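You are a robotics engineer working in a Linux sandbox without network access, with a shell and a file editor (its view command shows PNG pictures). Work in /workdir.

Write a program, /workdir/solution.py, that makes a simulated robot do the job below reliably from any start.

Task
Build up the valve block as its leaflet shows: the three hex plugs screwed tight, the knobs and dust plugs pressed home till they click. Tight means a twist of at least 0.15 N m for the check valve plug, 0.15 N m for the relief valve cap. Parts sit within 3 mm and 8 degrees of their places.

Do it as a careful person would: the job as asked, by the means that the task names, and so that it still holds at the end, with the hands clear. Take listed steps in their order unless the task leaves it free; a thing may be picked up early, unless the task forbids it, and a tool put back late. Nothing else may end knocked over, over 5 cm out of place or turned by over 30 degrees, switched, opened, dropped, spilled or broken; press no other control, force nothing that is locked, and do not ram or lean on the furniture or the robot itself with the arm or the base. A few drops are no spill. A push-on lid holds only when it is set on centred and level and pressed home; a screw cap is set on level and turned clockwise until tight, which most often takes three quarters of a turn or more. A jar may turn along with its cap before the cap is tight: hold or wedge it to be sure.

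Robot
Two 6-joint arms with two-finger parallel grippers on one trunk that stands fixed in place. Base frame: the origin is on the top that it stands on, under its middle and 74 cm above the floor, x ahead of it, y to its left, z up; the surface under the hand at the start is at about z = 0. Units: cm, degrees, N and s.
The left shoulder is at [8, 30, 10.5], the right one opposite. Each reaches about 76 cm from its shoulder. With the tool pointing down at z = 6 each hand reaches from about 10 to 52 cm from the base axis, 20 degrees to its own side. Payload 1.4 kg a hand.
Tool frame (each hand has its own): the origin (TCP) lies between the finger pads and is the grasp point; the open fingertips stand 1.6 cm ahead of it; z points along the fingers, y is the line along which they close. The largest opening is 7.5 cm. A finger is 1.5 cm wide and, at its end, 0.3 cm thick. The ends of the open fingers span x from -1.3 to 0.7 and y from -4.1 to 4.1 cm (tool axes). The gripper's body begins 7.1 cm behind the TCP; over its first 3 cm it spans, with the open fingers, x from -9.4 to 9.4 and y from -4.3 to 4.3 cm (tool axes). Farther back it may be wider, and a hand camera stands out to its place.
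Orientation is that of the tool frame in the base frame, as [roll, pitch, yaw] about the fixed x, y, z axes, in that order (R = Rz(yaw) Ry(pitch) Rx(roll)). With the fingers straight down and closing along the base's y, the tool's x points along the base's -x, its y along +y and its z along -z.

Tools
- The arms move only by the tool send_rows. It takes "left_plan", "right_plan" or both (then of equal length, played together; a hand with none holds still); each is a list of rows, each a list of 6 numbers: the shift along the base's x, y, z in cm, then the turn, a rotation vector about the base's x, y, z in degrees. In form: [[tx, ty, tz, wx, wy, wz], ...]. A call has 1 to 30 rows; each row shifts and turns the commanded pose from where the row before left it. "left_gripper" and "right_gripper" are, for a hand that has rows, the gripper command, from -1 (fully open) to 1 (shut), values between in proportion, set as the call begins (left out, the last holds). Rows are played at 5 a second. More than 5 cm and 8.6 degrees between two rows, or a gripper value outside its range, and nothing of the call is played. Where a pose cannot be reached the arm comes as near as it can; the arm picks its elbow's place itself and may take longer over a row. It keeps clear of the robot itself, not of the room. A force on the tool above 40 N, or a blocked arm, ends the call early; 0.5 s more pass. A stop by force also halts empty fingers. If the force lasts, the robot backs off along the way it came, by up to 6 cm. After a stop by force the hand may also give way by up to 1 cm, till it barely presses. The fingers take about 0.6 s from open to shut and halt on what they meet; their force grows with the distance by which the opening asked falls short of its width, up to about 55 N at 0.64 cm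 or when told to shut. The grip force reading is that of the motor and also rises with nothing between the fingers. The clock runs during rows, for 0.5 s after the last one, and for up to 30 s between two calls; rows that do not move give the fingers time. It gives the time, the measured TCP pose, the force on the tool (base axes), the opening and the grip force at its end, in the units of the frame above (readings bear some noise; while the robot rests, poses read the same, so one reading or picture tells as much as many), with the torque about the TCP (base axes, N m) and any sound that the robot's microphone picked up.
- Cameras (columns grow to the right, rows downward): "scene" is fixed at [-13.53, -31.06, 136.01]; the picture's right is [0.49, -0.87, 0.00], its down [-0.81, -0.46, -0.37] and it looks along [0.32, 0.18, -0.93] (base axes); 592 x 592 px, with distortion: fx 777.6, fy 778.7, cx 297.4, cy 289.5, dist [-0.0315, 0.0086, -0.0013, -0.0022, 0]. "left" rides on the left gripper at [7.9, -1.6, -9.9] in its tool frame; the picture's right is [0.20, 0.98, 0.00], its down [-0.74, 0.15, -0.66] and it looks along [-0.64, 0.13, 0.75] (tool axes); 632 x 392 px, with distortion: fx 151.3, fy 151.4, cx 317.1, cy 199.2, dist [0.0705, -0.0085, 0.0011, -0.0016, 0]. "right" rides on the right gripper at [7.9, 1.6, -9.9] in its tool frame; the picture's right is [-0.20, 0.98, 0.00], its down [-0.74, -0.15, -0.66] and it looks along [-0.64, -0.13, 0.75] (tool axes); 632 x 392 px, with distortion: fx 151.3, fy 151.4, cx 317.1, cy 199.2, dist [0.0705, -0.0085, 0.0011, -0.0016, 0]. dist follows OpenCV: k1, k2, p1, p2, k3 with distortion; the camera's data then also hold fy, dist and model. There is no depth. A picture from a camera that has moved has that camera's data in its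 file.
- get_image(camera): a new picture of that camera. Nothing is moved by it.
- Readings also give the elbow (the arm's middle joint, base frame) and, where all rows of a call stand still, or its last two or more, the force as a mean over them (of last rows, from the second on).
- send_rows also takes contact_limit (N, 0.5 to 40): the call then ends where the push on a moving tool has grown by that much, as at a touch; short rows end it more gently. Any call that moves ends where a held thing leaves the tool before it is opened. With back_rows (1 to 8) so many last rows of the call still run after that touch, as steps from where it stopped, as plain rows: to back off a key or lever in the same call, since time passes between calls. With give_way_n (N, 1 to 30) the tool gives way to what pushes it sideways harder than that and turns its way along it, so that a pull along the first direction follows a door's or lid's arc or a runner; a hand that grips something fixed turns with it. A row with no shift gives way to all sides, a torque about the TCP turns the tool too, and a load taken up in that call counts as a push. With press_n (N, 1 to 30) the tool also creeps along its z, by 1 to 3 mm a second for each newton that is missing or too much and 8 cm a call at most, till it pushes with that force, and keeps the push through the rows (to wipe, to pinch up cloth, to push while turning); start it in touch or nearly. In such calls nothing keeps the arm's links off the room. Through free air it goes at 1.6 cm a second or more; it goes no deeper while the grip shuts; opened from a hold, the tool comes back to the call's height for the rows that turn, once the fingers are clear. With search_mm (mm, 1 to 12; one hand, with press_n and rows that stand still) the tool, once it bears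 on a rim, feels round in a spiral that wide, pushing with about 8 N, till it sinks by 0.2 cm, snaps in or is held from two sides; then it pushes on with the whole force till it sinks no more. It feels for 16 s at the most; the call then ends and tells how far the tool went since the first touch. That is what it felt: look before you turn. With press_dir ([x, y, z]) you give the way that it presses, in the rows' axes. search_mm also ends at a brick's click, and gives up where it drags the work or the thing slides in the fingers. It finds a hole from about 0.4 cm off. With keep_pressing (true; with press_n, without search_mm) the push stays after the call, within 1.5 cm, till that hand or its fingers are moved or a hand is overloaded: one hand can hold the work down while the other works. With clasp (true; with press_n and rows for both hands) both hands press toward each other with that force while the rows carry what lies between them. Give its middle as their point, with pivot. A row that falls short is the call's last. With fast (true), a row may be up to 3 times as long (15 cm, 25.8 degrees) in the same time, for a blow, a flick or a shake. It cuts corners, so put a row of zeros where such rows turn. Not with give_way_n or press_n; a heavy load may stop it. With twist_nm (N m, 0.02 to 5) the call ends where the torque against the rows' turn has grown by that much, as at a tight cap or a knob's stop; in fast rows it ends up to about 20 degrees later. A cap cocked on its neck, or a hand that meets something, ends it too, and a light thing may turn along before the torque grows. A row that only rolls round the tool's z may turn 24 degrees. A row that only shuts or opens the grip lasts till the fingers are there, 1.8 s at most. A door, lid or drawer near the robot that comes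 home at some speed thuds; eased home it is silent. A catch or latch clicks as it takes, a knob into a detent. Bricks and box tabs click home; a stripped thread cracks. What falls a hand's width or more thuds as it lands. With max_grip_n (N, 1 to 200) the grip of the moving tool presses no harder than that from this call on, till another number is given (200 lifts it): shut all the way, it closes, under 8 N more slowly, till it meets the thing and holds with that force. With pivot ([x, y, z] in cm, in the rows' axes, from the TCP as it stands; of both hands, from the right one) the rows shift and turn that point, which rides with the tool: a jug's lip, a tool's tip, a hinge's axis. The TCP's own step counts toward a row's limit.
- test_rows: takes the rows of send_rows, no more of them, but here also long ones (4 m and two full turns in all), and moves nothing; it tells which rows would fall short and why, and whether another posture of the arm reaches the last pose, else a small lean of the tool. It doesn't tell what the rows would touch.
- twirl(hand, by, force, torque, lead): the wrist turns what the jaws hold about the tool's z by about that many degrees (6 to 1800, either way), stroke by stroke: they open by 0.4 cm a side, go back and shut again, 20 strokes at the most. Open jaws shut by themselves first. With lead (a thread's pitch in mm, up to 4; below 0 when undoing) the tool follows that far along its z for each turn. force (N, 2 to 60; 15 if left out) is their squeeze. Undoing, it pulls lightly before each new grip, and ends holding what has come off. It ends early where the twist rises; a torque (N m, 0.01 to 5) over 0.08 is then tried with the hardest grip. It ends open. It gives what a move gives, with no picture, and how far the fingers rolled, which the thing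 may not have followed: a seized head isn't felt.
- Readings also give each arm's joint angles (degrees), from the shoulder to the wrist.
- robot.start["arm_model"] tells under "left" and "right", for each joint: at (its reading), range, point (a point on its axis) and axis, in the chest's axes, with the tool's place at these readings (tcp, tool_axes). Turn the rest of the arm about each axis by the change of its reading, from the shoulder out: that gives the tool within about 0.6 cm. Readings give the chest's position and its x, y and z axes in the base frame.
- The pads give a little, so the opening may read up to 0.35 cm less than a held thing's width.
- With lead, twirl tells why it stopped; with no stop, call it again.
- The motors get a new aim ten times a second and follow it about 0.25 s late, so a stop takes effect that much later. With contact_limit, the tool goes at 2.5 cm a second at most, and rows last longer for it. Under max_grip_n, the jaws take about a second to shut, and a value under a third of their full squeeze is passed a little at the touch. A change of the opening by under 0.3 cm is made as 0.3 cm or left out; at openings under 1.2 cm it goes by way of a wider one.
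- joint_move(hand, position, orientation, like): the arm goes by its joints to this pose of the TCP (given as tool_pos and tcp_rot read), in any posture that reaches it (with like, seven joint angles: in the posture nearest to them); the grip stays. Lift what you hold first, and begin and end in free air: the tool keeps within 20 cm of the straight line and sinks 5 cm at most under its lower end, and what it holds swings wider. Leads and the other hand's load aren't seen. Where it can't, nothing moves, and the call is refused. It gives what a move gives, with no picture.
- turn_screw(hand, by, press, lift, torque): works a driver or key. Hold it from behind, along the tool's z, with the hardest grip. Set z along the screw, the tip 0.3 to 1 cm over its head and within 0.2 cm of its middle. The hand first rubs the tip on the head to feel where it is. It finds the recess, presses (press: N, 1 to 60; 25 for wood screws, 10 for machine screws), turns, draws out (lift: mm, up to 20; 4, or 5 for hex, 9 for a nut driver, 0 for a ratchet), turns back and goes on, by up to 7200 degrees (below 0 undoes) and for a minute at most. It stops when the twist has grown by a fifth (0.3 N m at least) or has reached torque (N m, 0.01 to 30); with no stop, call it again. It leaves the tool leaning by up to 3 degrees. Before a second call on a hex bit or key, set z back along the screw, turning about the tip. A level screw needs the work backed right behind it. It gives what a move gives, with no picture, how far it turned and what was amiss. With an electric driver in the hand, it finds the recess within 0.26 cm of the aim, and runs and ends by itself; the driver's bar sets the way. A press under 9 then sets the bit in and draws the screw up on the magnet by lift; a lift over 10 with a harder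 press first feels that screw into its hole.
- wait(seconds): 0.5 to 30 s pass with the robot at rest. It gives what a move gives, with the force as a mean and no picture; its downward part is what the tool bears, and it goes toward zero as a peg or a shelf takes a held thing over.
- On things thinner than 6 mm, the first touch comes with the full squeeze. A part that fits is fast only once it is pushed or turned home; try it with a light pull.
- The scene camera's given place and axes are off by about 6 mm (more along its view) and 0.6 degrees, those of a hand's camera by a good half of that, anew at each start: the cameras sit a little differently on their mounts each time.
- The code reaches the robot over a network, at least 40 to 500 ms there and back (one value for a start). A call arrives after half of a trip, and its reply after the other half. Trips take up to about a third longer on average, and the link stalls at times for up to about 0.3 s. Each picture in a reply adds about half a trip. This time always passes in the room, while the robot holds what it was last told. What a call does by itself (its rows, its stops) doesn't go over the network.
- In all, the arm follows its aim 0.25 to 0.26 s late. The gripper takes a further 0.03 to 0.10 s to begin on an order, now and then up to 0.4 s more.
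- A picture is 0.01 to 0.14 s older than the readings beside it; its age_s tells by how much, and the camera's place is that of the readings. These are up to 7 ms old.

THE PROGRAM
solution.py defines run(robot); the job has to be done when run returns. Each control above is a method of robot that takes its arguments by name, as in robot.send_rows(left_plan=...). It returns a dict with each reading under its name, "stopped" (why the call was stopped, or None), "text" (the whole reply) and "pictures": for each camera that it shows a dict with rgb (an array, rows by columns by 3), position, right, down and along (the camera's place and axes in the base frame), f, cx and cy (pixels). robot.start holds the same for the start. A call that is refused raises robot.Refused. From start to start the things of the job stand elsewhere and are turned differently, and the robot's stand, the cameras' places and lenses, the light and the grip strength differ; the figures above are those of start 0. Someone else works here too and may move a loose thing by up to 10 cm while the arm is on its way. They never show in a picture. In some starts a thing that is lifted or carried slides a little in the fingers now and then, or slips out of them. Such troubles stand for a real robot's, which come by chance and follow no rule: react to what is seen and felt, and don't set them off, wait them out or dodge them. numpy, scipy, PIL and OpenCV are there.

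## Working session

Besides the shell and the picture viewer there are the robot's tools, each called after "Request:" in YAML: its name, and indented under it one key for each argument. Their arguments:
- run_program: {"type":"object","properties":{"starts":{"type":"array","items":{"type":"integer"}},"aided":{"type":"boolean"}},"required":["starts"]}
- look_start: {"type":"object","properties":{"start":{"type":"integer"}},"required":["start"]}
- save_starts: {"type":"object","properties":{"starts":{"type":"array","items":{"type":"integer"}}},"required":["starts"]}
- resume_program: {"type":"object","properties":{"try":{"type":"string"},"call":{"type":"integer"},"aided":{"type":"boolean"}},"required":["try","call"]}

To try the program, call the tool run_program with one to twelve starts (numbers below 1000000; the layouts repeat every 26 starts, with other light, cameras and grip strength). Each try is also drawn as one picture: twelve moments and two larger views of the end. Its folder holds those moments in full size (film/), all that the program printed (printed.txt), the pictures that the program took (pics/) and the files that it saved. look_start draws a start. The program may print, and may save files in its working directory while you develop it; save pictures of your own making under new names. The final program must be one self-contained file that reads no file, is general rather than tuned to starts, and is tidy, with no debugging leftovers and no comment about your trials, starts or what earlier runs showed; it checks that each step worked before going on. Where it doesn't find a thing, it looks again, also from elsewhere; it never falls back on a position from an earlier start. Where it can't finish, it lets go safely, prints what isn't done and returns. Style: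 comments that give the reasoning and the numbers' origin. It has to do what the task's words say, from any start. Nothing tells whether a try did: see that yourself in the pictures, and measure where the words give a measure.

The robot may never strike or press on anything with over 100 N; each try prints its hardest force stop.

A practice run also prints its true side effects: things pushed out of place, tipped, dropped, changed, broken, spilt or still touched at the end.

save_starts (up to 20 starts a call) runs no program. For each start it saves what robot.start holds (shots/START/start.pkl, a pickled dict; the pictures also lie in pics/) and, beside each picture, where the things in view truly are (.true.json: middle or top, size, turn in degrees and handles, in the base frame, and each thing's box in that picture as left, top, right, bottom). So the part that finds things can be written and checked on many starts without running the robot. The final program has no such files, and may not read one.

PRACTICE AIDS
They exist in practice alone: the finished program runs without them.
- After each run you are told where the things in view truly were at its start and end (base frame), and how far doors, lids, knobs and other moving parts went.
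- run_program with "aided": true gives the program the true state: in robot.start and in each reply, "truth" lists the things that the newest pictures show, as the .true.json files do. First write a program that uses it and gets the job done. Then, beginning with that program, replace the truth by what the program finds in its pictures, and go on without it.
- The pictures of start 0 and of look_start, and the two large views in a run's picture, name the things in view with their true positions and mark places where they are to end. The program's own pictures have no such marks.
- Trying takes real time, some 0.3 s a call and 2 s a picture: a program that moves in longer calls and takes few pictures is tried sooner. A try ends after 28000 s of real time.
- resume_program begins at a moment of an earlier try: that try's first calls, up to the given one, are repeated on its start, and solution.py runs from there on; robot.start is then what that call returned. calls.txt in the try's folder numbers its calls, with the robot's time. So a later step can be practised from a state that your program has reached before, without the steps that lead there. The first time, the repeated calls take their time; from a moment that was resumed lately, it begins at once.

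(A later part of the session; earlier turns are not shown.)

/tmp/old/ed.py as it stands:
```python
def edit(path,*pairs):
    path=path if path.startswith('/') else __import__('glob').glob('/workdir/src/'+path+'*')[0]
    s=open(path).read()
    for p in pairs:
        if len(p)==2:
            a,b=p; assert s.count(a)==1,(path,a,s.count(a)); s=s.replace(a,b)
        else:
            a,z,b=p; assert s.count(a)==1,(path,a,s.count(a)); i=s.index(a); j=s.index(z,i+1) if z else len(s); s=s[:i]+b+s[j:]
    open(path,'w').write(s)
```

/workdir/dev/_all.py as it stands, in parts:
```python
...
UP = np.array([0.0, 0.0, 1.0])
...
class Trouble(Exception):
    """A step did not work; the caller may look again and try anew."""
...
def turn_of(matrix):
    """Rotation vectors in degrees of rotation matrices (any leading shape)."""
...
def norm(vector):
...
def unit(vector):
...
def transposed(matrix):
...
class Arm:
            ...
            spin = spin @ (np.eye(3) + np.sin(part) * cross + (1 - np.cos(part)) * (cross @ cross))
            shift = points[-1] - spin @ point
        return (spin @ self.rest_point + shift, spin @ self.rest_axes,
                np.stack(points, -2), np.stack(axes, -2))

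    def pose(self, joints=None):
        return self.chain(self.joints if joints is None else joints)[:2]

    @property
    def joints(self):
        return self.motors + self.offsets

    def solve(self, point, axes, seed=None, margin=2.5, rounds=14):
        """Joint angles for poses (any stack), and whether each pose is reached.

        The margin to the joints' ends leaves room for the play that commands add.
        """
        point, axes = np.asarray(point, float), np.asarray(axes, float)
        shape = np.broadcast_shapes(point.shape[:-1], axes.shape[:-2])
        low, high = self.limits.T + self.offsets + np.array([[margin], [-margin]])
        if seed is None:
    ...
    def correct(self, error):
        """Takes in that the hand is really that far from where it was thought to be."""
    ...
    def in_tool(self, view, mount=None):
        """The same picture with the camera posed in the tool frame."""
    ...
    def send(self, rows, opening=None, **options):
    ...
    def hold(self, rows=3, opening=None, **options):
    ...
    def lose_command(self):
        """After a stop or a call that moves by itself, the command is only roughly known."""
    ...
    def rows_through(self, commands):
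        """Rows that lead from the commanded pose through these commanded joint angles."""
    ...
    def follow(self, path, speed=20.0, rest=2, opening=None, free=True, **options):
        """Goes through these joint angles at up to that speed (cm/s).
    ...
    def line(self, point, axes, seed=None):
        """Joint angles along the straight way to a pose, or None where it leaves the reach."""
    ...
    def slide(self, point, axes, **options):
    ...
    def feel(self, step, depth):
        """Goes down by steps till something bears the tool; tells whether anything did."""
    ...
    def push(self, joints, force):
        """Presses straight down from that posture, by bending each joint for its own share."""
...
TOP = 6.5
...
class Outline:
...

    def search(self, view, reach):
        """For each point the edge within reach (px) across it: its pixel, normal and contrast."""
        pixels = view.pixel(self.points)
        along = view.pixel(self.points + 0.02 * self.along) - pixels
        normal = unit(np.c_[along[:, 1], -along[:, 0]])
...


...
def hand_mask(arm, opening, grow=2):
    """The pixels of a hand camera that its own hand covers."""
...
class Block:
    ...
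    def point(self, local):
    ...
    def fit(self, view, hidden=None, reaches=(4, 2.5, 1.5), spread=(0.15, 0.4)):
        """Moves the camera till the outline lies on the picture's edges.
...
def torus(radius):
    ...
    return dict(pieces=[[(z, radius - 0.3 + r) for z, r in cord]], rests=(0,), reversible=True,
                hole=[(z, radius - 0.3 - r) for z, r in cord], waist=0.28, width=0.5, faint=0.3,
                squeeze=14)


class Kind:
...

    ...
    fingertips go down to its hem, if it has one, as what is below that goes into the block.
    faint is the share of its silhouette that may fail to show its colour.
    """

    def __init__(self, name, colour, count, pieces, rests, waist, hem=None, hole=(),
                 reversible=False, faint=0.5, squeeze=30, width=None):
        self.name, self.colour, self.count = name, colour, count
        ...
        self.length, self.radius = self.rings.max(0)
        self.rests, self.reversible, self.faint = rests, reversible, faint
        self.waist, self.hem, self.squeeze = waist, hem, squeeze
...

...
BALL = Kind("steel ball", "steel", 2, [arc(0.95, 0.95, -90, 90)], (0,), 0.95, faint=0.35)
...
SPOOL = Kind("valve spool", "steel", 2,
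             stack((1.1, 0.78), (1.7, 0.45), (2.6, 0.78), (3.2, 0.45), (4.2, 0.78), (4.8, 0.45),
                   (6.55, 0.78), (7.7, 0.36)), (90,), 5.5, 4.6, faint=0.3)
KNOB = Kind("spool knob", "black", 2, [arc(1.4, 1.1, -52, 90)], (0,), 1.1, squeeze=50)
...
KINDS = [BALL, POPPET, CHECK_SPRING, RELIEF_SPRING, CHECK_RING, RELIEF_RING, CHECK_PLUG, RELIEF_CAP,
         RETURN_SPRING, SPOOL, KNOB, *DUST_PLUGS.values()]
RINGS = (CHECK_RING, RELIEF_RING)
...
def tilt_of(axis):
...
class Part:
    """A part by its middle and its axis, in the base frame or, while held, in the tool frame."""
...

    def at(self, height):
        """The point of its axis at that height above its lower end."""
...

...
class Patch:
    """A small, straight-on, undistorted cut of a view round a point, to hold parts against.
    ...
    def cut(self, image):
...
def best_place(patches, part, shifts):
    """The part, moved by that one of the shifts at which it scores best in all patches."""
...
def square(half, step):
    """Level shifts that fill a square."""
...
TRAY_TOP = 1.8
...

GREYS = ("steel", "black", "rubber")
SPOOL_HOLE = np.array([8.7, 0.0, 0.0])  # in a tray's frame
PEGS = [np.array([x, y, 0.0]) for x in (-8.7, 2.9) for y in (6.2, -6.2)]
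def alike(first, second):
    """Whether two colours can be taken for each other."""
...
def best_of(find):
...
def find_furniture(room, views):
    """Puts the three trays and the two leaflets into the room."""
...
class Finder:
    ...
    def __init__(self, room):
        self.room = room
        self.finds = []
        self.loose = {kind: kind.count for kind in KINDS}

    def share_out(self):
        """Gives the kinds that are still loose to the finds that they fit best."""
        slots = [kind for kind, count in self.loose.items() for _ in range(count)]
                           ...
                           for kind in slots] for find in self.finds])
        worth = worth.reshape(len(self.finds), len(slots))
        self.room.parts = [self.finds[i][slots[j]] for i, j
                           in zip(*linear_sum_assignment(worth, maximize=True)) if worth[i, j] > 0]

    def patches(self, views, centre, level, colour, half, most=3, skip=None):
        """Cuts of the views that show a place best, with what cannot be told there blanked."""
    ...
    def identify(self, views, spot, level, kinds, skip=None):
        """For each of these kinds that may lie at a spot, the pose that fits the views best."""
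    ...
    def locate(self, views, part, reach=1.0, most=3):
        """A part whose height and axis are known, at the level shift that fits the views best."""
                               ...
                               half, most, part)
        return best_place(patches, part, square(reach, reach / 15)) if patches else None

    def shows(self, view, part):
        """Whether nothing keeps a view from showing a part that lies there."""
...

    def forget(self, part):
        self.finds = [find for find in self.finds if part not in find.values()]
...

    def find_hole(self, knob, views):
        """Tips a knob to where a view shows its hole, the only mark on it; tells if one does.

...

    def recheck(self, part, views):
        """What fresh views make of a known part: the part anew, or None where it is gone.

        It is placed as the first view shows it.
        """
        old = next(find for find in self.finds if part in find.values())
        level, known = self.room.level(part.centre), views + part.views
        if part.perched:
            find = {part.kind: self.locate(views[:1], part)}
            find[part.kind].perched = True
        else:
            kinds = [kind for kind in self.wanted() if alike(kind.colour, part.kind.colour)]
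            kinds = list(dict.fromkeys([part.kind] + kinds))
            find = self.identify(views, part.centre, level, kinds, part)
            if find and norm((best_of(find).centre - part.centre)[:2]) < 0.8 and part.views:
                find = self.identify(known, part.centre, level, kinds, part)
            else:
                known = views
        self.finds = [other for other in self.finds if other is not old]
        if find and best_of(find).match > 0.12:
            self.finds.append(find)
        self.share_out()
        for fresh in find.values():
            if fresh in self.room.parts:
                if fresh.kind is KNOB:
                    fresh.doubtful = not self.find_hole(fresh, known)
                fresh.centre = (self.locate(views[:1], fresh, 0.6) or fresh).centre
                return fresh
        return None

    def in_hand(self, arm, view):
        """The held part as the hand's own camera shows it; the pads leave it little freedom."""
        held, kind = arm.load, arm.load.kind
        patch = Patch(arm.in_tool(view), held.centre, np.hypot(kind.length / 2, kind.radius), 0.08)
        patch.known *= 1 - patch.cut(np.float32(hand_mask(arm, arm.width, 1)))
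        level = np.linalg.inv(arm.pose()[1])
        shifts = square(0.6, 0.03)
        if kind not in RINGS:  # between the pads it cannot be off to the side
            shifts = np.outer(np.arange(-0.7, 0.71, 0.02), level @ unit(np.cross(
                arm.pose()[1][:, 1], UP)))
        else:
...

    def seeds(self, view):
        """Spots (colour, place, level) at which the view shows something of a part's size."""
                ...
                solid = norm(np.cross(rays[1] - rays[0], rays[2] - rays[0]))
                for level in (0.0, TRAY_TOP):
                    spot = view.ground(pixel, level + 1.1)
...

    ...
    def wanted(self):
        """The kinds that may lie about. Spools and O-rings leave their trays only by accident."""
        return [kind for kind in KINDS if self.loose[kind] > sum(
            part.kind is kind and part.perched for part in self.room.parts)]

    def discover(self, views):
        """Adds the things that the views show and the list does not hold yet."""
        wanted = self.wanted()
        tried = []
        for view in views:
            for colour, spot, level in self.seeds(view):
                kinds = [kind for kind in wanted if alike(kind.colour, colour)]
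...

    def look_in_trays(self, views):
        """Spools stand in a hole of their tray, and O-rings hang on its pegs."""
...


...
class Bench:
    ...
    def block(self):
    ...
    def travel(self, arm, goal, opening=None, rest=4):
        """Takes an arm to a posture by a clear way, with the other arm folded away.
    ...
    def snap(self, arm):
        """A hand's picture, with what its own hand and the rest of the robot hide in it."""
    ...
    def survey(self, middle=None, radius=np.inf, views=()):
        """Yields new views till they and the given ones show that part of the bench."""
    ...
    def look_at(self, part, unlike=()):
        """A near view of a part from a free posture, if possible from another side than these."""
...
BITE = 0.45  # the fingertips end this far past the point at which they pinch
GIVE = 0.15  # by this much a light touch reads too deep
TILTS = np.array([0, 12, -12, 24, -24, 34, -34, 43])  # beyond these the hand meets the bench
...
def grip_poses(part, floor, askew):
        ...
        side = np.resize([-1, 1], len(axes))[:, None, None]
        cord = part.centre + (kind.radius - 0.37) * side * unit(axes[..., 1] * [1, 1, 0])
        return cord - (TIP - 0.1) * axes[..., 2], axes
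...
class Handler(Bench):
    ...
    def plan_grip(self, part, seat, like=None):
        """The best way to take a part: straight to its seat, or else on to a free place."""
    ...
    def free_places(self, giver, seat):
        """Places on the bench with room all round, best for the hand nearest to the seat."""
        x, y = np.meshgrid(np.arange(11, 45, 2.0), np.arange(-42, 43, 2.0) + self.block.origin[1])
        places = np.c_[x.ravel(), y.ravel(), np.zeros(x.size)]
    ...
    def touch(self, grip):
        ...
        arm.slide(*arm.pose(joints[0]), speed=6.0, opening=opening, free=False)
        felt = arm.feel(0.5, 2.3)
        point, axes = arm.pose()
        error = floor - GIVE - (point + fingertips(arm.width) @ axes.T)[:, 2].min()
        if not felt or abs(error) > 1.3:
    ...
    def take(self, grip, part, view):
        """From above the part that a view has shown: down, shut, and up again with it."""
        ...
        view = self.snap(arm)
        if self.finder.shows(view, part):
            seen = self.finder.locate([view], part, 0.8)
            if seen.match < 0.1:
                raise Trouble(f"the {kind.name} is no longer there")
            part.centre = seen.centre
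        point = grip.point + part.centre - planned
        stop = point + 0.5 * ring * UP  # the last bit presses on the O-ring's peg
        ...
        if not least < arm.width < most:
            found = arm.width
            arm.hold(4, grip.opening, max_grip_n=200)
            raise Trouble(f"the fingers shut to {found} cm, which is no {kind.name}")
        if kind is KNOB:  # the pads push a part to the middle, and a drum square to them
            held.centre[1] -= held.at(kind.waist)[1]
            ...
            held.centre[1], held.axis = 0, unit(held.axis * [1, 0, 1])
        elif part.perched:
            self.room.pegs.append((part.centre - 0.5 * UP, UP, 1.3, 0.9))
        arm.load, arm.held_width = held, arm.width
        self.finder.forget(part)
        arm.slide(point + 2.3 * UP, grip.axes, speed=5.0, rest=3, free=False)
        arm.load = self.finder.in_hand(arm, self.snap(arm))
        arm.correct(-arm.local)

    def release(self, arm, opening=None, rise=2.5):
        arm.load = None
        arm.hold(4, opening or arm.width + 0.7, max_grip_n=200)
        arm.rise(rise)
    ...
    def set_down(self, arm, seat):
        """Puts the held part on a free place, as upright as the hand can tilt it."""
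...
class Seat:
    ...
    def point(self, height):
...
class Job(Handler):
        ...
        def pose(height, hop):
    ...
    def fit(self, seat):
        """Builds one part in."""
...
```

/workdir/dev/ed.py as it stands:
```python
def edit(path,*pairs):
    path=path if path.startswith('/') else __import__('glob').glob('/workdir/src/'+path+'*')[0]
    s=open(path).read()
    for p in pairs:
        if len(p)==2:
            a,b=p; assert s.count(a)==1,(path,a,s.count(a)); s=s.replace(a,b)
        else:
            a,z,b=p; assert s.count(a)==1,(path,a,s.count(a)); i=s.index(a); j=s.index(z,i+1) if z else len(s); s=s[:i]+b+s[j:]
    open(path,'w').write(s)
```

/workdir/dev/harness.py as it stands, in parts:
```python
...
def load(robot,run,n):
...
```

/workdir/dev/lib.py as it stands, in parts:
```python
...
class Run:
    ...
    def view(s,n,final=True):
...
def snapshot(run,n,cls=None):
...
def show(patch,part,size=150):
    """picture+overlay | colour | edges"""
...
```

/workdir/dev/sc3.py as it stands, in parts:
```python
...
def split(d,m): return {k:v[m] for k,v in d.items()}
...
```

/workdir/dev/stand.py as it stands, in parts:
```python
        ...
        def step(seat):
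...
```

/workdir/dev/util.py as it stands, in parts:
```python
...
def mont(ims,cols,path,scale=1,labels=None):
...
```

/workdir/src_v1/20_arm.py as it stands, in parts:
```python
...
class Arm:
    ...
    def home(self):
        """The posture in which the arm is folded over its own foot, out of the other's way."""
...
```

```bash
cd /workdir/dev && export OMP_NUM_THREADS=1 && cat > /tmp/e.py <<'E'
import sys; sys.path.insert(0,'/workdir/dev')
from ed import edit
edit('20',
("""        self.command, self.sure = self.motors.copy(), True  # the commanded pose, as joint angles
        self.leads = np.array([self.PLAY, -self.PLAY])  # for rising and for falling angles
""","""        self.command = self.raw.copy()  # the commanded pose, as joint angles
        self.leads = self.LEADS.copy()
"""),
("""    BACKLASH = np""","""    LEADS = np.array([PLAY, -PLAY])  # what commands add to rising and to falling angles
    BACKLASH = np"""),
("""        if self.load is not None and ("left the tool" in (self.reply["stopped"] or "")
                                      or self.width < 0.4 * self.held_width):
            self.lose_command()
""","""        if self.reply["stopped"]:  # the robot then takes the measured pose as its command
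            self.command = self.raw.copy()
        if self.load is not None and ("left the tool" in (self.reply["stopped"] or "")
                                      or self.width < 0.4 * self.held_width):
"""),
("    def lose_command(self):","    def rows_through",""),
("    def follow(self, path","    def line(self",'''    def follow(self, path, speed=20.0, rest=2, opening=None, free=True, **options):
        """Goes through these joint angles at up to that speed (cm/s).

        Each joint is commanded past its goal by its lead, the way it is going. A free move,
        which is to touch nothing, shows what the leads are in that posture. Tells whether the
        hand got there.
        """
        path, commands = np.vstack([self.joints, path]), [self.command]
        if np.abs(path[-1] - path[0]).max() > 8:  # what was learnt here says little about there
            self.leads = 0.4 * self.leads + 0.6 * self.LEADS
        for start, goal in zip(path, path[1:]):
            heading = np.sign(goal - start) * (np.abs(goal - start) > 0.04)
            lead = np.choose(heading.astype(int), [self.leads.mean(0), *self.leads], mode="wrap")
            command = np.clip(goal - self.offsets + lead, *(self.limits.T + [[0.3], [-0.3]]))
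            # Rows are timed by the way itself, and kept within 5 cm and 8.6 degrees with leads.
            count = max(self.row_count(start, goal, min(speed / 5, 3.6), 6.0),
                        self.row_count(commands[-1], command, 4.7, 8.2))
            commands += list(np.linspace(commands[-1], command, count + 1)[1:])
        commands, short = commands[1:] + commands[-1:] * rest, False
        while commands and not short:
            batch, commands = commands[:30], commands[30:]
            rows, self.command = self.rows_through(batch), batch[-1]
            if self.send(rows, opening, **options)["stopped"]:
                return False
            short = "out of reach" in self.reply["text"]
        if short or free and norm(self.force) > self.FRICTION:
            return norm(self.pose()[0] - self.pose(goal)[0]) < 0.5
        if free and rest >= 3:
            self.learn(heading, heading * (self.joints - start) > 0.03)
        return True

    def row_count(self, start, goal, shift, swing):
        """How many rows of at most that shift and swing lead from one posture to another."""
        points, axes = self.pose(np.linspace(start, goal, 9))
        return 1 + int(8 * max(norm(np.diff(points, axis=0)).max() / shift,
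                               norm(turn_of(axes[1:] @ transposed(axes[:-1]))).max() / swing))

    def learn(self, heading, moved):
        """Takes how far the joints trail now as their leads; one that stuck needs more."""
        trail = self.command - self.motors
        for leads, sign in zip(self.leads, (1, -1)):
            leads += (heading == sign) * np.where(moved, 0.7 * (trail - leads), 0.12 * sign)
        # The dead band cannot be much narrower or wider than it usually is, nor far off.
        excess = self.leads[0] - self.leads[1]
        excess -= np.clip(excess, 1.2 * self.PLAY, 3.2 * self.PLAY)
        self.leads += excess * [-1 * (heading < 0), 1 * (heading > 0)]
        self.leads = np.clip(self.leads, self.LEADS - 1.3, self.LEADS + 1.3)

'''),
("    def feel(self","    def push(self",'''    def feel(self, step, depth, firm=False):
        """Goes down by steps till something bears the tool; gives the pose at that touch.

        Friction can feign a light touch, so a firm one has to last through one more step.
        """
        (point, axes), touch = self.pose(), None
        for drop in np.arange(step, depth + 1.2, step):
            before = self.pose()[0][2]
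            if touch is None and before < point[2] - depth:
                break
            self.slide(point - drop * UP, axes, speed=3.0, rest=2, free=False)
            stuck = before - self.pose()[0][2] < 0.4 * step
            if self.force[2] <= (3.5 if stuck else self.FRICTION):
                touch = None
            elif firm and touch is None and self.force[2] < 9:
                touch = self.pose()
            else:
                return touch or self.pose()
        return touch

'''))
E
python /tmp/e.py; grep -n "lose_command\|\.sure" ../src/*; python - <<'E'
import sys; sys.path.insert(0,'/workdir/dev')
from lib import *
r=Run((31,143))
for i,(n,k,rep) in enumerate(r.log):
    if n=='send_rows' and ('out of reach' in rep['text']): print(i+1,rep['stopped'],'|',[l for l in rep['text'].split('\n') if 'reach' in l])
r=Run((31,141))
for i,(n,k,rep) in enumerate(r.log):
    if n=='send_rows' and ('out of reach' in rep['text']): print(i+1,rep['stopped'],'|',[l for l in rep['text'].split('\n') if 'reach' in l])
E
```

```text
925 None | ["left hand out of reach, approached as far as the arm can: row 1 (row 1: the arm can't take that pose from this posture; short by 0.0 cm and 3.0 degrees)"]
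929 None | ['left hand out of reach, approached as far as the arm can: row 1 (row 1: joint 4 at its end (1 is at the shoulder); short by 2.4 cm and 1.0 degrees)']
931 None | ['left hand out of reach, approached as far as the arm can: row 15 (row 15: joint 4 at its end (1 is at the shoulder); short by 0.9 cm and 1.0 degrees)']
88 None | ["right hand out of reach, approached as far as the arm can: row 7 (row 7: the arm would meet the robot's body; short by 0.4 cm and 3.0 degrees)"]
90 None | ["right hand out of reach, approached as far as the arm can: row 12 (row 12: the arm would meet the robot's body; short by 2.3 cm and 6.0 degrees)"]
92 None | ["right hand out of reach, approached as far as the arm can: row 12 (row 12: the arm would meet the robot's body; short by 1.3 cm and 2.0 degrees)"]
120 None | ["right hand out of reach, approached as far as the arm can: row 1 (row 1: the arm would meet the robot's body; short by 1.5 cm and 8.0 degrees)"]
144 None | ["right hand out of reach, approached as far as the arm can: row 20 (row 20: the arm would meet the robot's body; short by 0.7 cm and 2.0 degrees)"]
145 None | ["right hand out of reach, approached as far as the arm can: row 1 (row 1: the arm would meet the robot's body; short by 1.1 cm and 2.0 degrees)"]
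146 None | ["right hand out of reach, approached as far as the arm can: row 1 (row 1: the arm would meet the robot's body; short by 1.8 cm and 6.0 degrees)"]
147 None | ["right hand out of reach, approached as far as the arm can: row 1 (row 1: the arm would meet the robot's body; short by 0.7 cm and 1.0 degrees)"]
170 None | ["right hand out of reach, approached as far as the arm can: row 3 (row 3: the arm would meet the robot's body; short by 0.3 cm and 1.0 degrees)"]
171 None | ["right hand out of reach, approached as far as the arm can: row 8 (row 8: the arm would meet the robot's body; short by 0.5 cm and 1.0 degrees)"]
172 None | ["right hand out of reach, approached as far as the arm can: row 1 (row 1: the arm would meet the robot's body; short by 1.7 cm and 5.0 degrees)"]
196 None | ["right hand out of reach, approached as far as the arm can: row 9 (row 9: the arm would meet the robot's body; short by 2.8 cm and 3.0 degrees)"]
197 None | ["right hand out of reach, approached as far as the arm can: row 1 (row 1: the arm would meet the robot's body; short by 0.8 cm and 2.0 degrees)"]
220 None | ["right hand out of reach, approached as far as the arm can: row 22 (row 22: the arm would meet the robot's body; short by 2.8 cm and 5.0 degrees)"]
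221 None | ["right hand out of reach, approached as far as the arm can: row 1 (row 1: the arm would meet the robot's body; short by 1.1 cm and 5.0 degrees)"]
223 None | ["right hand out of reach, approached as far as the arm can: row 1 (row 1: the arm would meet the robot's body; short by 0.8 cm and 1.0 degrees)"]
241 None | ["right hand out of reach, approached as far as the arm can: row 1 (row 1: the arm would meet the robot's body; short by 0.6 cm and 6.0 degrees)"]
243 None | ["right hand out of reach, approached as far as the arm can: row 2 (row 2: the arm would meet the robot's body; short by 0.7 cm and 5.0 degrees)"]
244 None | ["right hand out of reach, approached as far as the arm can: row 1 (row 1: the arm would meet the robot's body; short by 1.4 cm and 2.0 degrees)"]
```

```bash
cd /workdir/dev && export OMP_NUM_THREADS=1 && cat > /tmp/e.py <<'E'
import sys; sys.path.insert(0,'/workdir/dev')
from ed import edit
edit('20',
("            command = np.clip(goal - self.offsets + lead","        commands, short =",'''            count = self.row_count(start, goal, min(speed / 5, 3.6), 6.0)
            aims = np.clip(np.linspace(start, goal, count + 1)[1:] - self.offsets + lead,
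                           *(self.limits.T + [[0.3], [-0.3]]))
            count = self.row_count(commands[-1], aims[0], 4.8, 8.4)  # a row's limits: 5 and 8.6
            commands += [*np.linspace(commands[-1], aims[0], count + 1)[1:], *aims[1:]]
'''))

edit('55',
("""        self.loose = {kind: kind.count for kind in KINDS}
""","""        self.loose = {kind: kind.count for kind in KINDS}
        self.blanks = []  # spots at which the fingers have got nothing
        self.emptied = []  # spots from which a perched part has been taken
"""),
("""        worth = worth.reshape(len(self.finds), len(slots))
""","""        worth = worth.reshape(len(self.finds), len(slots))
        for row, find in zip(worth, self.finds):
            row *= 0.5 ** sum(norm(best_of(find).centre - spot) < 1.5 for spot in self.blanks)
"""),
("    def forget(self","    def find_hole(",'''    def missing(self, kind):
        """How many loose parts of a kind have not been found."""
        return self.loose[kind] - sum(part.kind is kind for part in self.room.parts)

    def forget(self, part):
        self.finds = [find for find in self.finds if part not in find.values()]
        self.share_out()

'''),
("    def recheck(self","    def seeds(",'''    def recheck(self, part, views):
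        """What fresh views make of a known part: the part anew, or None where it is gone.

        It is placed as the first view shows it. One view alone can only put it in doubt.
        """
        old = next(find for find in self.finds if part in find.values())
        level, known = self.room.level(part.centre), views + part.views
        if part.perched:
            seen = self.locate(views, part)
            seen.perched = True
            find = {part.kind: seen} if seen.match > FAINT else {}
        else:
            kinds = [kind for kind in self.wanted() if alike(kind.colour, part.kind.colour)]
            kinds = list(dict.fromkeys([part.kind] + kinds))
            find = self.identify(views, part.centre, level, kinds, part)
            if find and norm((best_of(find).centre - part.centre)[:2]) < 0.8 and part.views:
                find = self.identify(known, part.centre, level, kinds, part)
            else:
                known = views
        # A spool mirrors its tray so well that only the fingers can tell that it is gone.
        hidden = part.kind is SPOOL and part.perched and not any(
            norm(part.centre - spot) < 1.5 for spot in self.blanks)
        if not find and (len(views) == 1 or hidden):
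            part.doubtful = True
            return part
        self.finds = [other for other in self.finds if other is not old] + [find] * bool(find)
        self.share_out()
        for fresh in find.values():
            if fresh in self.room.parts:
                if fresh.kind is KNOB:
                    fresh.doubtful = not self.find_hole(fresh, known)
                seen = self.locate(views[:1], fresh, 0.6)
                if seen is not None and seen.match > FAINT:
                    fresh.centre = seen.centre
                return fresh
        return None

    def in_hand(self, arm, view, reach=0.7):
        """The held part as the hand's own camera shows it; the pads leave it little freedom."""
        held, kind = arm.load, arm.load.kind
        patch = Patch(arm.in_tool(view), held.centre, np.hypot(kind.length / 2, kind.radius), 0.08)
        patch.known *= 1 - patch.cut(np.float32(hand_mask(arm, arm.width, 1)))
        level = np.linalg.inv(arm.pose()[1])
        shifts = square(reach, 0.03)
        if kind not in RINGS:  # between the pads it cannot be off to the side
            shifts = np.outer(np.arange(-reach, reach + 0.01, 0.02), level @ unit(np.cross(
                arm.pose()[1][:, 1], UP)))
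        else:
            shifts = shifts @ level.T
        return best_place([patch], held, shifts)

'''),
("GREYS = (","""FAINT = 0.15  # a part that matches a view less than this may be found 1 cm off, or not be there
GREYS = ("""),
("    def look_in_trays(",None,'''    def look_in_trays(self, views, thorough):
        """Spools stand in a hole of their tray, and O-rings hang on its pegs.

        After a thorough look, a spool counts as there even unseen: it is too tall to overlook.
        """
        places = [(SPOOL, SPOOL_HOLE, 0.6)] + [(kind, peg, 2.6) for peg in PEGS for kind in RINGS]
        for (middle, axes, _), (kind, place, foot) in product(self.room.trays, places):
            part = Part(kind, middle + axes @ place + (foot + kind.length / 2) * UP)
            if any(norm(part.centre - spot) < 1.5 for spot in self.emptied + [
                    find[kind].centre for find in self.finds if kind in find]):
                continue
            seen = self.locate(views, part, 0.8) if kind in self.wanted() else None
            if seen is not None and seen.match > FAINT * (1 if thorough else 2):
                part = seen
            elif kind is SPOOL and thorough:
                part.gain = part.match = FAINT
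            if part.match:
                part.perched = True
                self.finds.append({kind: part})
        self.share_out()
'''))
E
python /tmp/e.py; sed -n 1,60p ev.py
```

```text
from lib import *
import sys
def cases(runs,names,far=30,every=1):
    for rn in runs:
        r=Run(rn); snaps=sorted(int(f.split('_')[-1][:-4]) for f in glob.glob(r.dir+'/snap_*')); cur=None
        for n,d in sorted(r.vd.items())[::every]:
            if n<8 or not d['truth'] or d.get('load'): continue
            s=max([x for x in snaps if x<d['call']],default=snaps[0])
            T=[t for t in d['truth'] if t['name'] in names and t['centre'][2]<4.7 and norm(t['centre']-d['eye'])<far]
            if not T: continue
            if s!=cur: job,_=snapshot(r.name,s); cur=s; parts=job.room.parts
            v=r.view(n); v.arm=[a for a in job.arms if a.hand==v.arm.hand][0]; v.eye,v.axes=v.arm.camera(v.motors+v.arm.offsets); v.hidden=hand_mask(v.arm,v.opening); v.bulk=((),())
            for t in T:
                c=np.array(t['centre'])+[-0.1,0,0]
                if (np.abs(job.block.local(c)[:2])<BLOCK_HALF).all(): continue
                job.room.parts=[p for p in parts if norm((p.centre-c)[:2])>1.5]
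                yield rn,n,job,v,t,c
if __name__=='__main__':
    R={}
    for rn,n,job,v,t,c in cases([(31,s) for s in (130,133,134,143,145,149,152)],('steel ball','check valve plug','valve spool'),every=int(sys.argv[1])):
        k=[k for k in KINDS if k.name==t['name']][0]; lv=job.room.level(c)
        if not job.finder.shows(v,Part(k,c)): continue
        if k is SPOOL: p=job.finder.locate([v],Part(k,c)); ok=True
        else:
            f=job.finder.identify([v],c,lv,[BALL,CHECK_PLUG,KNOB]); p=max(f.values(),key=lambda p:p.gain*p.match) if f else None
            ok=p is not None and p.kind is k and (k is BALL or abs(tilt_of(p.axis)-t['tilt'])<20)
        R.setdefault((k.name,k is CHECK_PLUG and t['tilt']>30),[]).append((ok,p.match if ok else 0,p.gain if ok else 0,norm((p.centre-c)[:2]) if ok else 9))
    for key,a in R.items():
        a=np.array(a); g=a[a[:,0]>0]; print(key,len(a),'ok %.2f'%a[:,0].mean(),'match',np.percentile(g[:,1],[3,15,50]),'gain',np.percentile(g[:,2],[15,50]),'err',np.percentile(g[:,3],[50,85,97]))
```

```bash
cd /workdir/dev && export OMP_NUM_THREADS=1 && cat > /tmp/a.py <<'E'
import sys; sys.path.insert(0,'/workdir/dev')
from lib import *
for s in (130,131,133,134,138,141,143,145,149,152):
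    d=f'031_start{s}'; n=min(int(f.split('_')[-1][:-4]) for f in glob.glob(f'/workdir/runs/{d}/snap_*'))
    job,_=snapshot(d,n)
    print(s,' '.join(f"{p.kind.name[:3]}{'*'*(p in job.room.parts)}:{p.match:.2f}" for f in job.finder.finds for p in f.values() if p.kind in RINGS),'| spare',' '.join(f"{best_of(f).kind.name[-6:]}:{best_of(f).match:.2f}" for f in job.finder.finds if not any(p in job.room.parts for p in f.values()) and best_of(f).kind not in RINGS), '| weakest',' '.join(f"{p.kind.name[-6:]}:{p.match:.2f}" for p in sorted(job.room.parts,key=lambda p:p.match)[:4]))
E
python /tmp/a.py; python ev.py 4
```

```text
130 che*:0.71 che*:0.55 che:0.21 rel*:0.68 | spare  | weakest  spool:0.18 e plug:0.29 l ball:0.32 l ball:0.35
131 che*:0.59 che*:0.73 che:0.24 rel*:0.59 | spare  | weakest  spool:0.22  spool:0.36 l ball:0.53 l ball:0.57
133 che*:0.60 che*:0.61 che:0.21 rel*:0.68 | spare  | weakest  spool:0.23 poppet:0.39 l ball:0.44  spool:0.52
134 che*:0.71 che*:0.69 che:0.22 rel*:0.59 | spare  | weakest  spool:0.15  spool:0.15 e plug:0.35 l ball:0.44
138 che*:0.67 che*:0.64 che:0.22 rel*:0.65 | spare  | weakest  spool:0.29 l ball:0.37  spool:0.37 l ball:0.48
141 che*:0.69 che*:0.59 che:0.19 rel*:0.69 | spare  | weakest  spool:0.22  spool:0.33 l ball:0.42 spring:0.50
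143 che*:0.68 che*:0.54 che:0.26 rel*:0.65 | spare l knob:0.23 | weakest  spool:0.17  spool:0.22 l ball:0.38 o-ring:0.54
145 che*:0.74 che*:0.65 che:0.26 rel*:0.62 | spare  | weakest  spool:0.23  spool:0.23 l ball:0.37 l ball:0.41
149 che*:0.56 che*:0.71 che:0.24 rel*:0.53 | spare  | weakest  spool:0.18  spool:0.27 l ball:0.41 l ball:0.45
152 che*:0.61 che*:0.59 che:0.23 rel*:0.68 | spare  | weakest  spool:0.24  spool:0.29 l ball:0.39 l ball:0.47
('check valve plug', False) 27 ok 0.96 match [0.47 0.53 0.63] gain [3.45 5.59] err [0.28 0.4  0.62]
('check valve plug', True) 6 ok 0.50 match [0.32 0.36 0.47] gain [2.13 2.46] err [0.22 0.22 0.22]
('steel ball', False) 18 ok 1.00 match [0.36 0.38 0.43] gain [0.9 1. ] err [0.26 0.38 0.5 ]
('valve spool', False) 55 ok 1.00 match [-0.06  0.03  0.17] gain [0.18 1.37] err [0.27 0.51 1.18]
```

```bash
cd /workdir/dev && export OMP_NUM_THREADS=1 && cat > /tmp/a.py <<'E'
import sys; sys.path.insert(0,'/workdir/dev')
from lib import *
ims=[];lab=[]
for s in (130,133,134,143,145,149,152):
    r=Run((31,s)); snaps=sorted(int(f.split('_')[-1][:-4]) for f in glob.glob(r.dir+'/snap_*'))
    for n,d in sorted(r.vd.items()):
        if d.get('seat') and d['seat'][0]=='valve spool' and not d.get('load') and d['why'][-2] in('take','confirm'):
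            T=[t for t in d['truth'] if t['name']=='valve spool' and t['centre'][2]<4.7 and norm(t['centre']-d['eye'])<20]
            if not T: continue
            job,_=snapshot(r.name,max(x for x in snaps if x<d['call']))
            v=r.view(n,False); v.arm=[a for a in job.arms if a.hand==v.arm.hand][0]; v.hidden=hand_mask(v.arm,v.opening); v.bulk=((),())
            c=np.array(T[0]['centre'])+[-0.1,0,0]; job.room.parts=[p for p in job.room.parts if norm((p.centre-c)[:2])>1.5]
            tr=min((m+a@SPOOL_HOLE for m,a,_ in job.room.trays),key=lambda p:norm(p-c))
            p=job.finder.locate([v],Part(SPOOL,c),0.8)
            A=v.arm.pose(v.motors+v.arm.offsets)[1]
            print(s,n,d['why'][-2],'m %.2f'%p.match,'err(tool)',((p.centre-c)@A)[:2],'tray err',(tr-c)[:2])
            if d['why'][-2]=='take' or p.match<0.15:
                pa=job.finder.patches([v],c,1.8,'steel',4.2,3)[0]; o=show(pa,p,170); ims+=[o[1],o[2]]; lab+=[f'{s} {p.match:.2f}','']
mont(ims[:36],6,'/workdir/v/a.png',1,lab)
E
python /tmp/a.py
```

```text
Traceback (most recent call last):
  File "/tmp/a.py", line 19, in <module>
    mont(ims[:36],6,'/workdir/v/a.png',1,lab)
    ~~~~^^^^^^^^^^^^^^^^^^^^^^^^^^^^^^^^^^^^^
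  File "/workdir/dev/util.py", line 9, in mont
    H=max(o.shape[0] for o in out);W=max(o.shape[1] for o in out)
ValueError: max() iterable argument is empty
```

View /workdir/v/a.png

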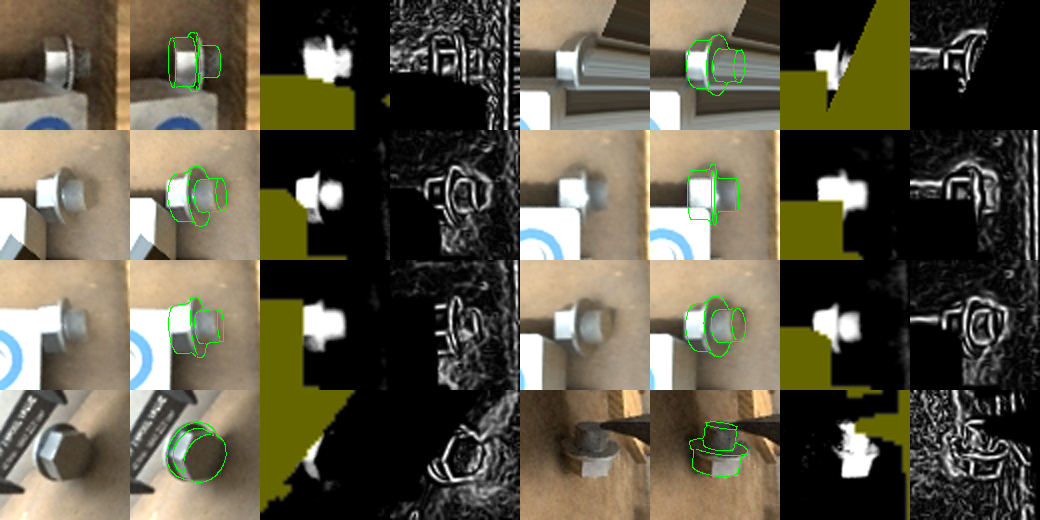

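```bash
cd /workdir/dev && export OMP_NUM_THREADS=1 && python - <<'E'
from lib import *
r=Run((31,130)); print([d['why'] for d in r.views if d.get('seat') and d['seat'][0]=='valve spool'][:4])
E
sed -i "s/d\['why'\]\[-2\]/d['why'][-1]/g" /tmp/a.py; python /tmp/a.py
```

```text
[['persist', 'fit', 'fetch', 'confirm'], ['fit', 'fetch', 'take'], ['fit', 'fetch', 'take'], ['lower', 'hover', 'align', 'sight_block']]
130 278 confirm m 0.27 err(tool) [ 0.12 -0.18] tray err [ 0.03 -0.15]
130 279 take m 0.16 err(tool) [ 0.12 -0.18] tray err [ 0.03 -0.15]
130 283 confirm m 0.25 err(tool) [ 0.33 -0.05] tray err [0.03 0.02]
130 284 take m 0.29 err(tool) [ 0.27 -0.01] tray err [0.03 0.02]
133 123 confirm m 0.38 err(tool) [ 0.05 -0.  ] tray err [ 0.1  -0.06]
133 124 take m 0.35 err(tool) [0.05 0.11] tray err [ 0.1  -0.06]
133 128 confirm m 0.30 err(tool) [ 0.11 -0.03] tray err [-0.    0.05]
133 129 take m 0.23 err(tool) [ 0.12 -0.09] tray err [-0.    0.05]
134 115 confirm m 0.27 err(tool) [-0.21  0.06] tray err [-0.01 -0.01]
134 116 confirm m 0.17 err(tool) [ 0.34 -0.16] tray err [-0.01 -0.01]
134 117 confirm m 0.24 err(tool) [-0.13 -0.25] tray err [-0.01 -0.01]
134 118 take m 0.21 err(tool) [-0.17 -0.29] tray err [-0.01 -0.01]
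134 122 confirm m 0.22 err(tool) [0.02 0.23] tray err [-0.22 -0.06]
134 123 take m 0.03 err(tool) [0.05 0.19] tray err [-0.32  0.24]
134 124 confirm m 0.05 err(tool) [ 0.11 -0.13] tray err [-0.22 -0.06]
143 110 confirm m 0.21 err(tool) [-0.69 -0.1 ] tray err [0.03 0.03]
143 111 take m 0.16 err(tool) [-0.88 -0.15] tray err [0.03 0.03]
143 112 confirm m 0.11 err(tool) [ 0.01 -0.29] tray err [0.03 0.03]
143 113 take m 0.09 err(tool) [ 0.16 -0.34] tray err [0.03 0.03]
143 117 confirm m 0.23 err(tool) [0.05 0.52] tray err [0.21 0.17]
143 118 take m 0.18 err(tool) [0.05 0.4 ] tray err [0.21 0.17]
145 118 confirm m 0.34 err(tool) [ 0.26 -0.04] tray err [-0.17  0.16]
145 119 confirm m 0.23 err(tool) [0.33 0.01] tray err [-0.17  0.16]
145 121 confirm m 0.26 err(tool) [ 0.15 -0.04] tray err [-0.17  0.16]
145 122 take m 0.22 err(tool) [-0.16 -0.02] tray err [-0.17  0.16]
145 123 confirm m 0.46 err(tool) [ 0.11 -0.48] tray err [-0.17  0.16]
145 124 confirm m 0.56 err(tool) [ 0.2  -0.04] tray err [-0.17  0.16]
149 117 confirm m 0.29 err(tool) [0.16 0.21] tray err [ 0.15 -0.02]
149 118 take m 0.25 err(tool) [0.16 0.  ] tray err [ 0.15 -0.02]
149 122 confirm m 0.26 err(tool) [0.21 0.11] tray err [-0.04 -0.01]
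149 123 take m 0.28 err(tool) [0.09 0.07] tray err [-0.04 -0.01]
152 115 confirm m 0.09 err(tool) [0.12 0.06] tray err [-0.07 -0.08]
152 119 confirm m 0.11 err(tool) [ 0.48 -0.12] tray err [-0.07 -0.08]
152 121 confirm m 0.32 err(tool) [ 0.18 -0.05] tray err [-0.07 -0.08]
```

View /workdir/v/a.png

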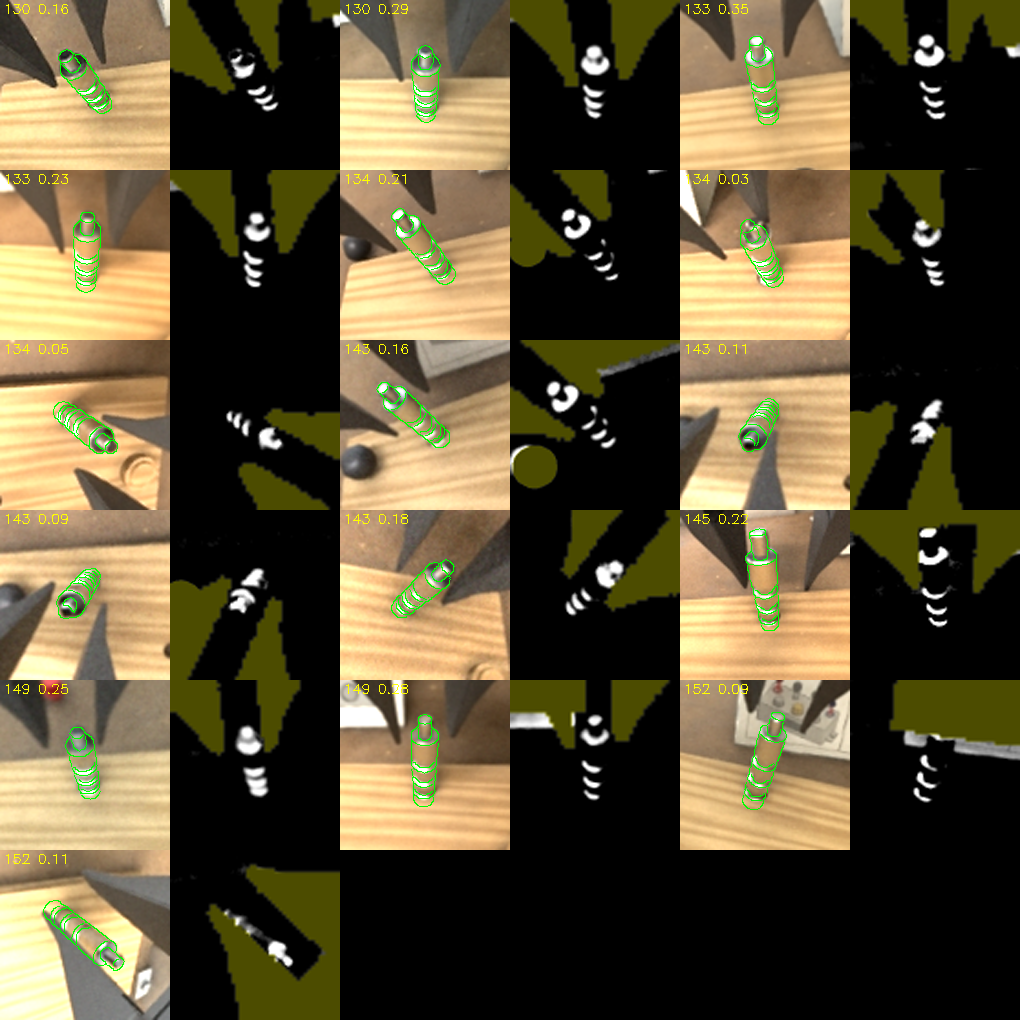

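```bash
cd /workdir/dev && export OMP_NUM_THREADS=1 && cat > /tmp/e.py <<'E'
import sys; sys.path.insert(0,'/workdir/dev')
from ed import edit
edit('40',
("""    faint is the share of its silhouette that may fail to show its colour.
""","""    faint is the share of its silhouette that may fail to show its colour, and least the match
    with a picture from which it counts as seen where it is expected.
"""),
("reversible=False, faint=0.5, squeeze=30, width=None):","reversible=False, faint=0.5, least=0.1, squeeze=30, width=None):"),
("self.rests, self.reversible, self.faint = rests, reversible, faint","self.rests, self.reversible, self.faint, self.least = rests, reversible, faint, least"),
("""faint=0.3,
                squeeze=14)""","""faint=0.3,
                least=0.28, squeeze=14)"""),
("(90,), 5.5, 4.6, faint=0.3)","(90,), 5.5, 4.6, faint=0.3, least=0.06)"),
("    def at(self, height):",'''    @property
    def seen(self):
        return self.match > self.kind.least

    def at(self, height):'''))
edit('55',
("FAINT = 0.15  # a part that matches a view less than this may be found 1 cm off, or not be there\n",""),
("if seen.match > FAINT else {}","if seen.seen else {}"),
("""            seen = self.locate(views, part)
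            seen.perched = True
            find = {part.kind: seen} if seen.seen else {}""","""            found = self.locate(views, part)
            found.perched = True
            find = {part.kind: found} if found.seen else {}"""),
("""        hidden = part.kind is SPOOL and part.perched and not any(
            norm(part.centre - spot) < 1.5 for spot in self.blanks)
""","""        hidden = part.kind is SPOOL and part.perched and self.blanks_at(part) < 2
"""),
("sum(norm(best_of(find).centre - spot) < 1.5 for spot in self.blanks)","self.blanks_at(best_of(find))"),
("    def share_out(self):","""    def blanks_at(self, part):
        return sum(norm(part.centre - spot) < 1.5 for spot in self.blanks)

    def share_out(self):"""),
("""                seen = self.locate(views[:1], fresh, 0.6)
                if seen is not None and seen.match > FAINT:
                    fresh.centre = seen.centre
""","""                found = self.locate(views[:1], fresh, 0.6)
                fresh.centre = found.centre if found.seen else fresh.centre
"""),
("        return best_place(patches, part, square(reach, reach / 15)) if patches else None",
"""        if not patches:
            return Part(part.kind, part.centre, part.axis)
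        return best_place(patches, part, square(reach, reach / 15))"""),
("            seen = self.locate(views, part, 0.8) if kind","            if part.match:","""            found = self.locate(views, part, 0.8) if kind in self.wanted() else part
            if found.match > max(kind.least, 0.15):
                part = found
            elif kind is SPOOL and thorough:
                part.gain = part.match = 0.15
"""),
("    def seeds(self, view):","    def seeds(self, view, levels):"),
("for level in (0.0, TRAY_TOP):","for level in levels:"),
("    def discover(self, views):","    def discover(self, views, levels=(0.0, TRAY_TOP), wanted=None):"),
("        wanted = self.wanted()\n        tried = []","        wanted, tried = wanted or self.wanted(), []"),
("self.seeds(view):","self.seeds(view, levels):"),
("""        return [kind for kind in KINDS if self.loose[kind] > sum(
            part.kind is kind and part.perched for part in self.room.parts)]""","""        return [kind for kind in KINDS if self.loose[kind] > sum(
            part.kind is kind and part.perched and not self.blanks_at(part)
            for part in self.room.parts)]"""))
edit('70',
("GIVE = 0.15","GIVE = 0.05"),
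("(kind.radius - 0.37)","(kind.radius - 0.5)"),
("""        felt = arm.feel(0.5, 2.3)
        point, axes = arm.pose()
""","""        felt = arm.feel(0.45, 2.0, firm=True)
        point, axes = felt or arm.pose()
"""),
("""        if self.finder.shows(view, part):
            seen = self.finder.locate([view], part, 0.8)
            if seen.match < 0.1:
                raise Trouble(f"the {kind.name} is no longer there")
            part.centre = seen.centre
""","""        found = self.finder.locate([view], part, 0.8)
        if found.seen:
            part.centre = found.centre
        elif found.views and kind is not SPOOL:
            raise Trouble(f"the {kind.name} is no longer there")
"""),
("""            found = arm.width
            arm.hold(4, grip.opening, max_grip_n=200)
            raise Trouble(f"the fingers shut to {found} cm, which is no {kind.name}")
""","""            width = arm.width
            arm.hold(4, grip.opening, max_grip_n=200)
            self.finder.blanks.append(part.centre)
            raise Trouble(f"the fingers shut to {width} cm, which is no {kind.name}")
"""),
("        elif part.perched:\n            self.room.pegs","        arm.correct(-arm.local)\n\n    def release","""        arm.load, arm.held_width = held, arm.width
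        arm.slide(point + 2.3 * UP, grip.axes, speed=5.0, rest=3, free=False)
        self.finder.forget(part)
        if part.perched:
            self.finder.emptied.append(part.centre)
            self.room.pegs += [(part.centre - 0.5 * UP, UP, 1.3, 0.9)] * ring
        if kind not in (BALL, SPOOL):  # these mirror the fingers, and show where they are not
            arm.load = self.finder.in_hand(arm, self.snap(arm))
"""),
("np.meshgrid(np.arange(11, 45, 2.0)","np.meshgrid(np.arange(15, 45, 2.0)"),
("    def search(self",None,'''    def take_stock(self, views=()):
        """Looks all over the bench for the furniture and for the loose parts."""
        views = [*views, *self.survey(views=views)]
        find_furniture(self.room, views)
        self.finder.finds = [find for find in self.finder.finds
                             if best_of(find).kind is KNOB or not best_of(find).perched]
        self.finder.share_out()
        self.finder.look_in_trays(views, True)
        self.finder.discover(views)
        return views

    def search(self, kind, near=None):
        """Looks round a place, then all over the bench, till a missing part of that kind shows."""
        finder, missing = self.finder, self.finder.missing(kind)
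        if not missing:
            return
        for radius in () if near is None else (13, 26):
            for view in self.survey(near, radius):
                finder.look_in_trays([view], False)
                finder.discover([view])
                if finder.missing(kind) < missing:
                    return
        views = self.take_stock()
        if finder.missing(kind) == missing:  # the block's holes and marks mislead, so it is last
            finder.discover(views, [TOP], [kind])

    def confirm(self, part, arm):
        """A fresh view of a part, if possible from where the hand is, and the part as it shows."""
        view = self.snap(arm)
        if not self.finder.shows(view, part):
            view = self.look_at(part)
        return view, self.finder.recheck(part, [view]) if self.finder.shows(view, part) else part

    def examine(self, part, views=()):
        """Looks at a part from three sides to tell how it lies, or where it has gone."""
        views = list(views)
        while len(views) < 3:
            views.append(self.look_at(part, views))
        if self.finder.recheck(part, views) is None:
            self.finder.discover(views)

    def fetch(self, seat):
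        """Gives the arm that holds the seat's part, upright and within reach of the seat."""
        kind, examined, spot = seat.kind, np.full(3, np.inf), None
        missing = min(self.finder.missing(kind), self.finder.loose[kind] - 1)
        for _ in range(24):
            if self.finder.missing(kind) > missing:
                self.search(kind, spot)
                missing = self.finder.missing(kind)
            parts = [part for part in self.room.parts if part.kind is kind]
            if not parts:
                break
            # Of a pair, the left one goes to the left seat.
            part = min(parts, key=lambda part: -part.centre[1] * seat.bore[1] if spot is None
                       else norm(part.centre - spot))
            spot = part.centre
            try:
                grip = self.plan_grip(part, seat)
            except Trouble:
                if norm(spot - examined) < 1.5:
                    self.finder.blanks.append(spot)
                    raise
                self.examine(part)
                examined = spot
                continue
            self.travel(grip.arm, grip.joints[1], grip.opening)
            view, fresh = self.confirm(part, grip.arm)
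            if fresh is None or fresh.kind is not kind:
                continue
            spot = fresh.centre
            if fresh.doubtful and norm(spot - examined) > 1.5:
                self.examine(fresh, [view])
                examined = spot
            elif (norm(spot - part.centre) < 1.2 and abs(fresh.axis @ part.axis) > 0.9
                  and abs(fresh.axis[2] - part.axis[2]) < 0.2):
                try:
                    grip = self.plan_grip(fresh, seat, grip)
                except Trouble:
                    continue
                if np.abs(grip.joints[1] - grip.arm.joints).max() > 4:
                    self.travel(grip.arm, grip.joints[1], grip.opening, rest=1)
                self.failures.append(grip)
                self.take(grip, fresh, view)
                self.failures.pop()
                if grip.direct:
                    return grip.arm
                spot, examined = self.set_down(grip.arm, seat).centre, np.full(3, np.inf)
        raise Trouble(f"no {kind.name} could be taken")
'''))
E
python /tmp/e.py; grep -n "locate(" ../src/*; cat > rs.py <<'E'
from lib import *
import sys,re
n=int(sys.argv[1])
for dd in sorted(glob.glob(f'/workdir/runs/{n:03d}_start*')):
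    s=int(dd.split('start')[1]); r=Run((n,s)); snaps=sorted(int(f.split('_')[-1][:-4]) for f in glob.glob(r.dir+'/snap_*'))
    for k,d in sorted(r.vd.items()):
        if 'centre_ring' in d['why'] and 'align' not in d['why']:
            job,_=snapshot(r.name,max(x for x in snaps if x<d['call'])); seat=job.seats[0]; home=seat.part()
            v=r.view(k,False); v.arm=[a for a in job.arms if a.hand==v.arm.hand][0]; v.hidden=hand_mask(v.arm,v.opening); v.bulk=((),())
            f=job.block.fit(v,v.hidden)[0]
            p=job.finder.locate([f],home,1.3); p=job.finder.locate([f],p,0.3)
            t=min([t for t in d['truth'] if 'o-ring' in t['name']],key=lambda t:norm(home.centre-t['centre']),default=None)
            u=unit((home.centre-f.eye)*[1,1,0]); o=p.centre-home.centre; w=np.cross(UP,u)
            tt=np.array(t['centre'])+[-0.1,0,0]-home.centre if t else np.zeros(3)
            print(s,k,seat.kind.name[:3],'m %.2f'%p.match,'away %.2f side %.2f |%.2f|'%(o@u,o@w,norm(o)),'steep %.0f'%tilt_of(unit(f.eye-home.centre)),'truth away %.2f side %.2f z %.2f'%(tt@u,tt@w,tt[2]),t and t['tilt'])
E
python rs.py 31
```

```text
../src/55_find.py:204:    def locate(self, views, part, reach=1.0, most=3):
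../src/55_find.py:260:            found = self.locate(views, part)
../src/55_find.py:282:                found = self.locate(views[:1], fresh, 0.6)
../src/55_find.py:367:            found = self.locate(views, part, 0.8) if kind in self.wanted() else part
../src/70_handle.py:222:        found = self.finder.locate([view], part, 0.8)
../src/80_job.py:109:            ring = self.finder.locate([view], home, 1.3)
../src/80_job.py:110:            ring = ring and self.finder.locate([view], ring, 1.0)Traceback (most recent call last):
  File "/workdir/dev/rs.py", line 7, in <module>
    if 'centre_ring' in d['why'] and 'align' not in d['why']:
                        ~^^^^^^^
KeyError: 'why'
```

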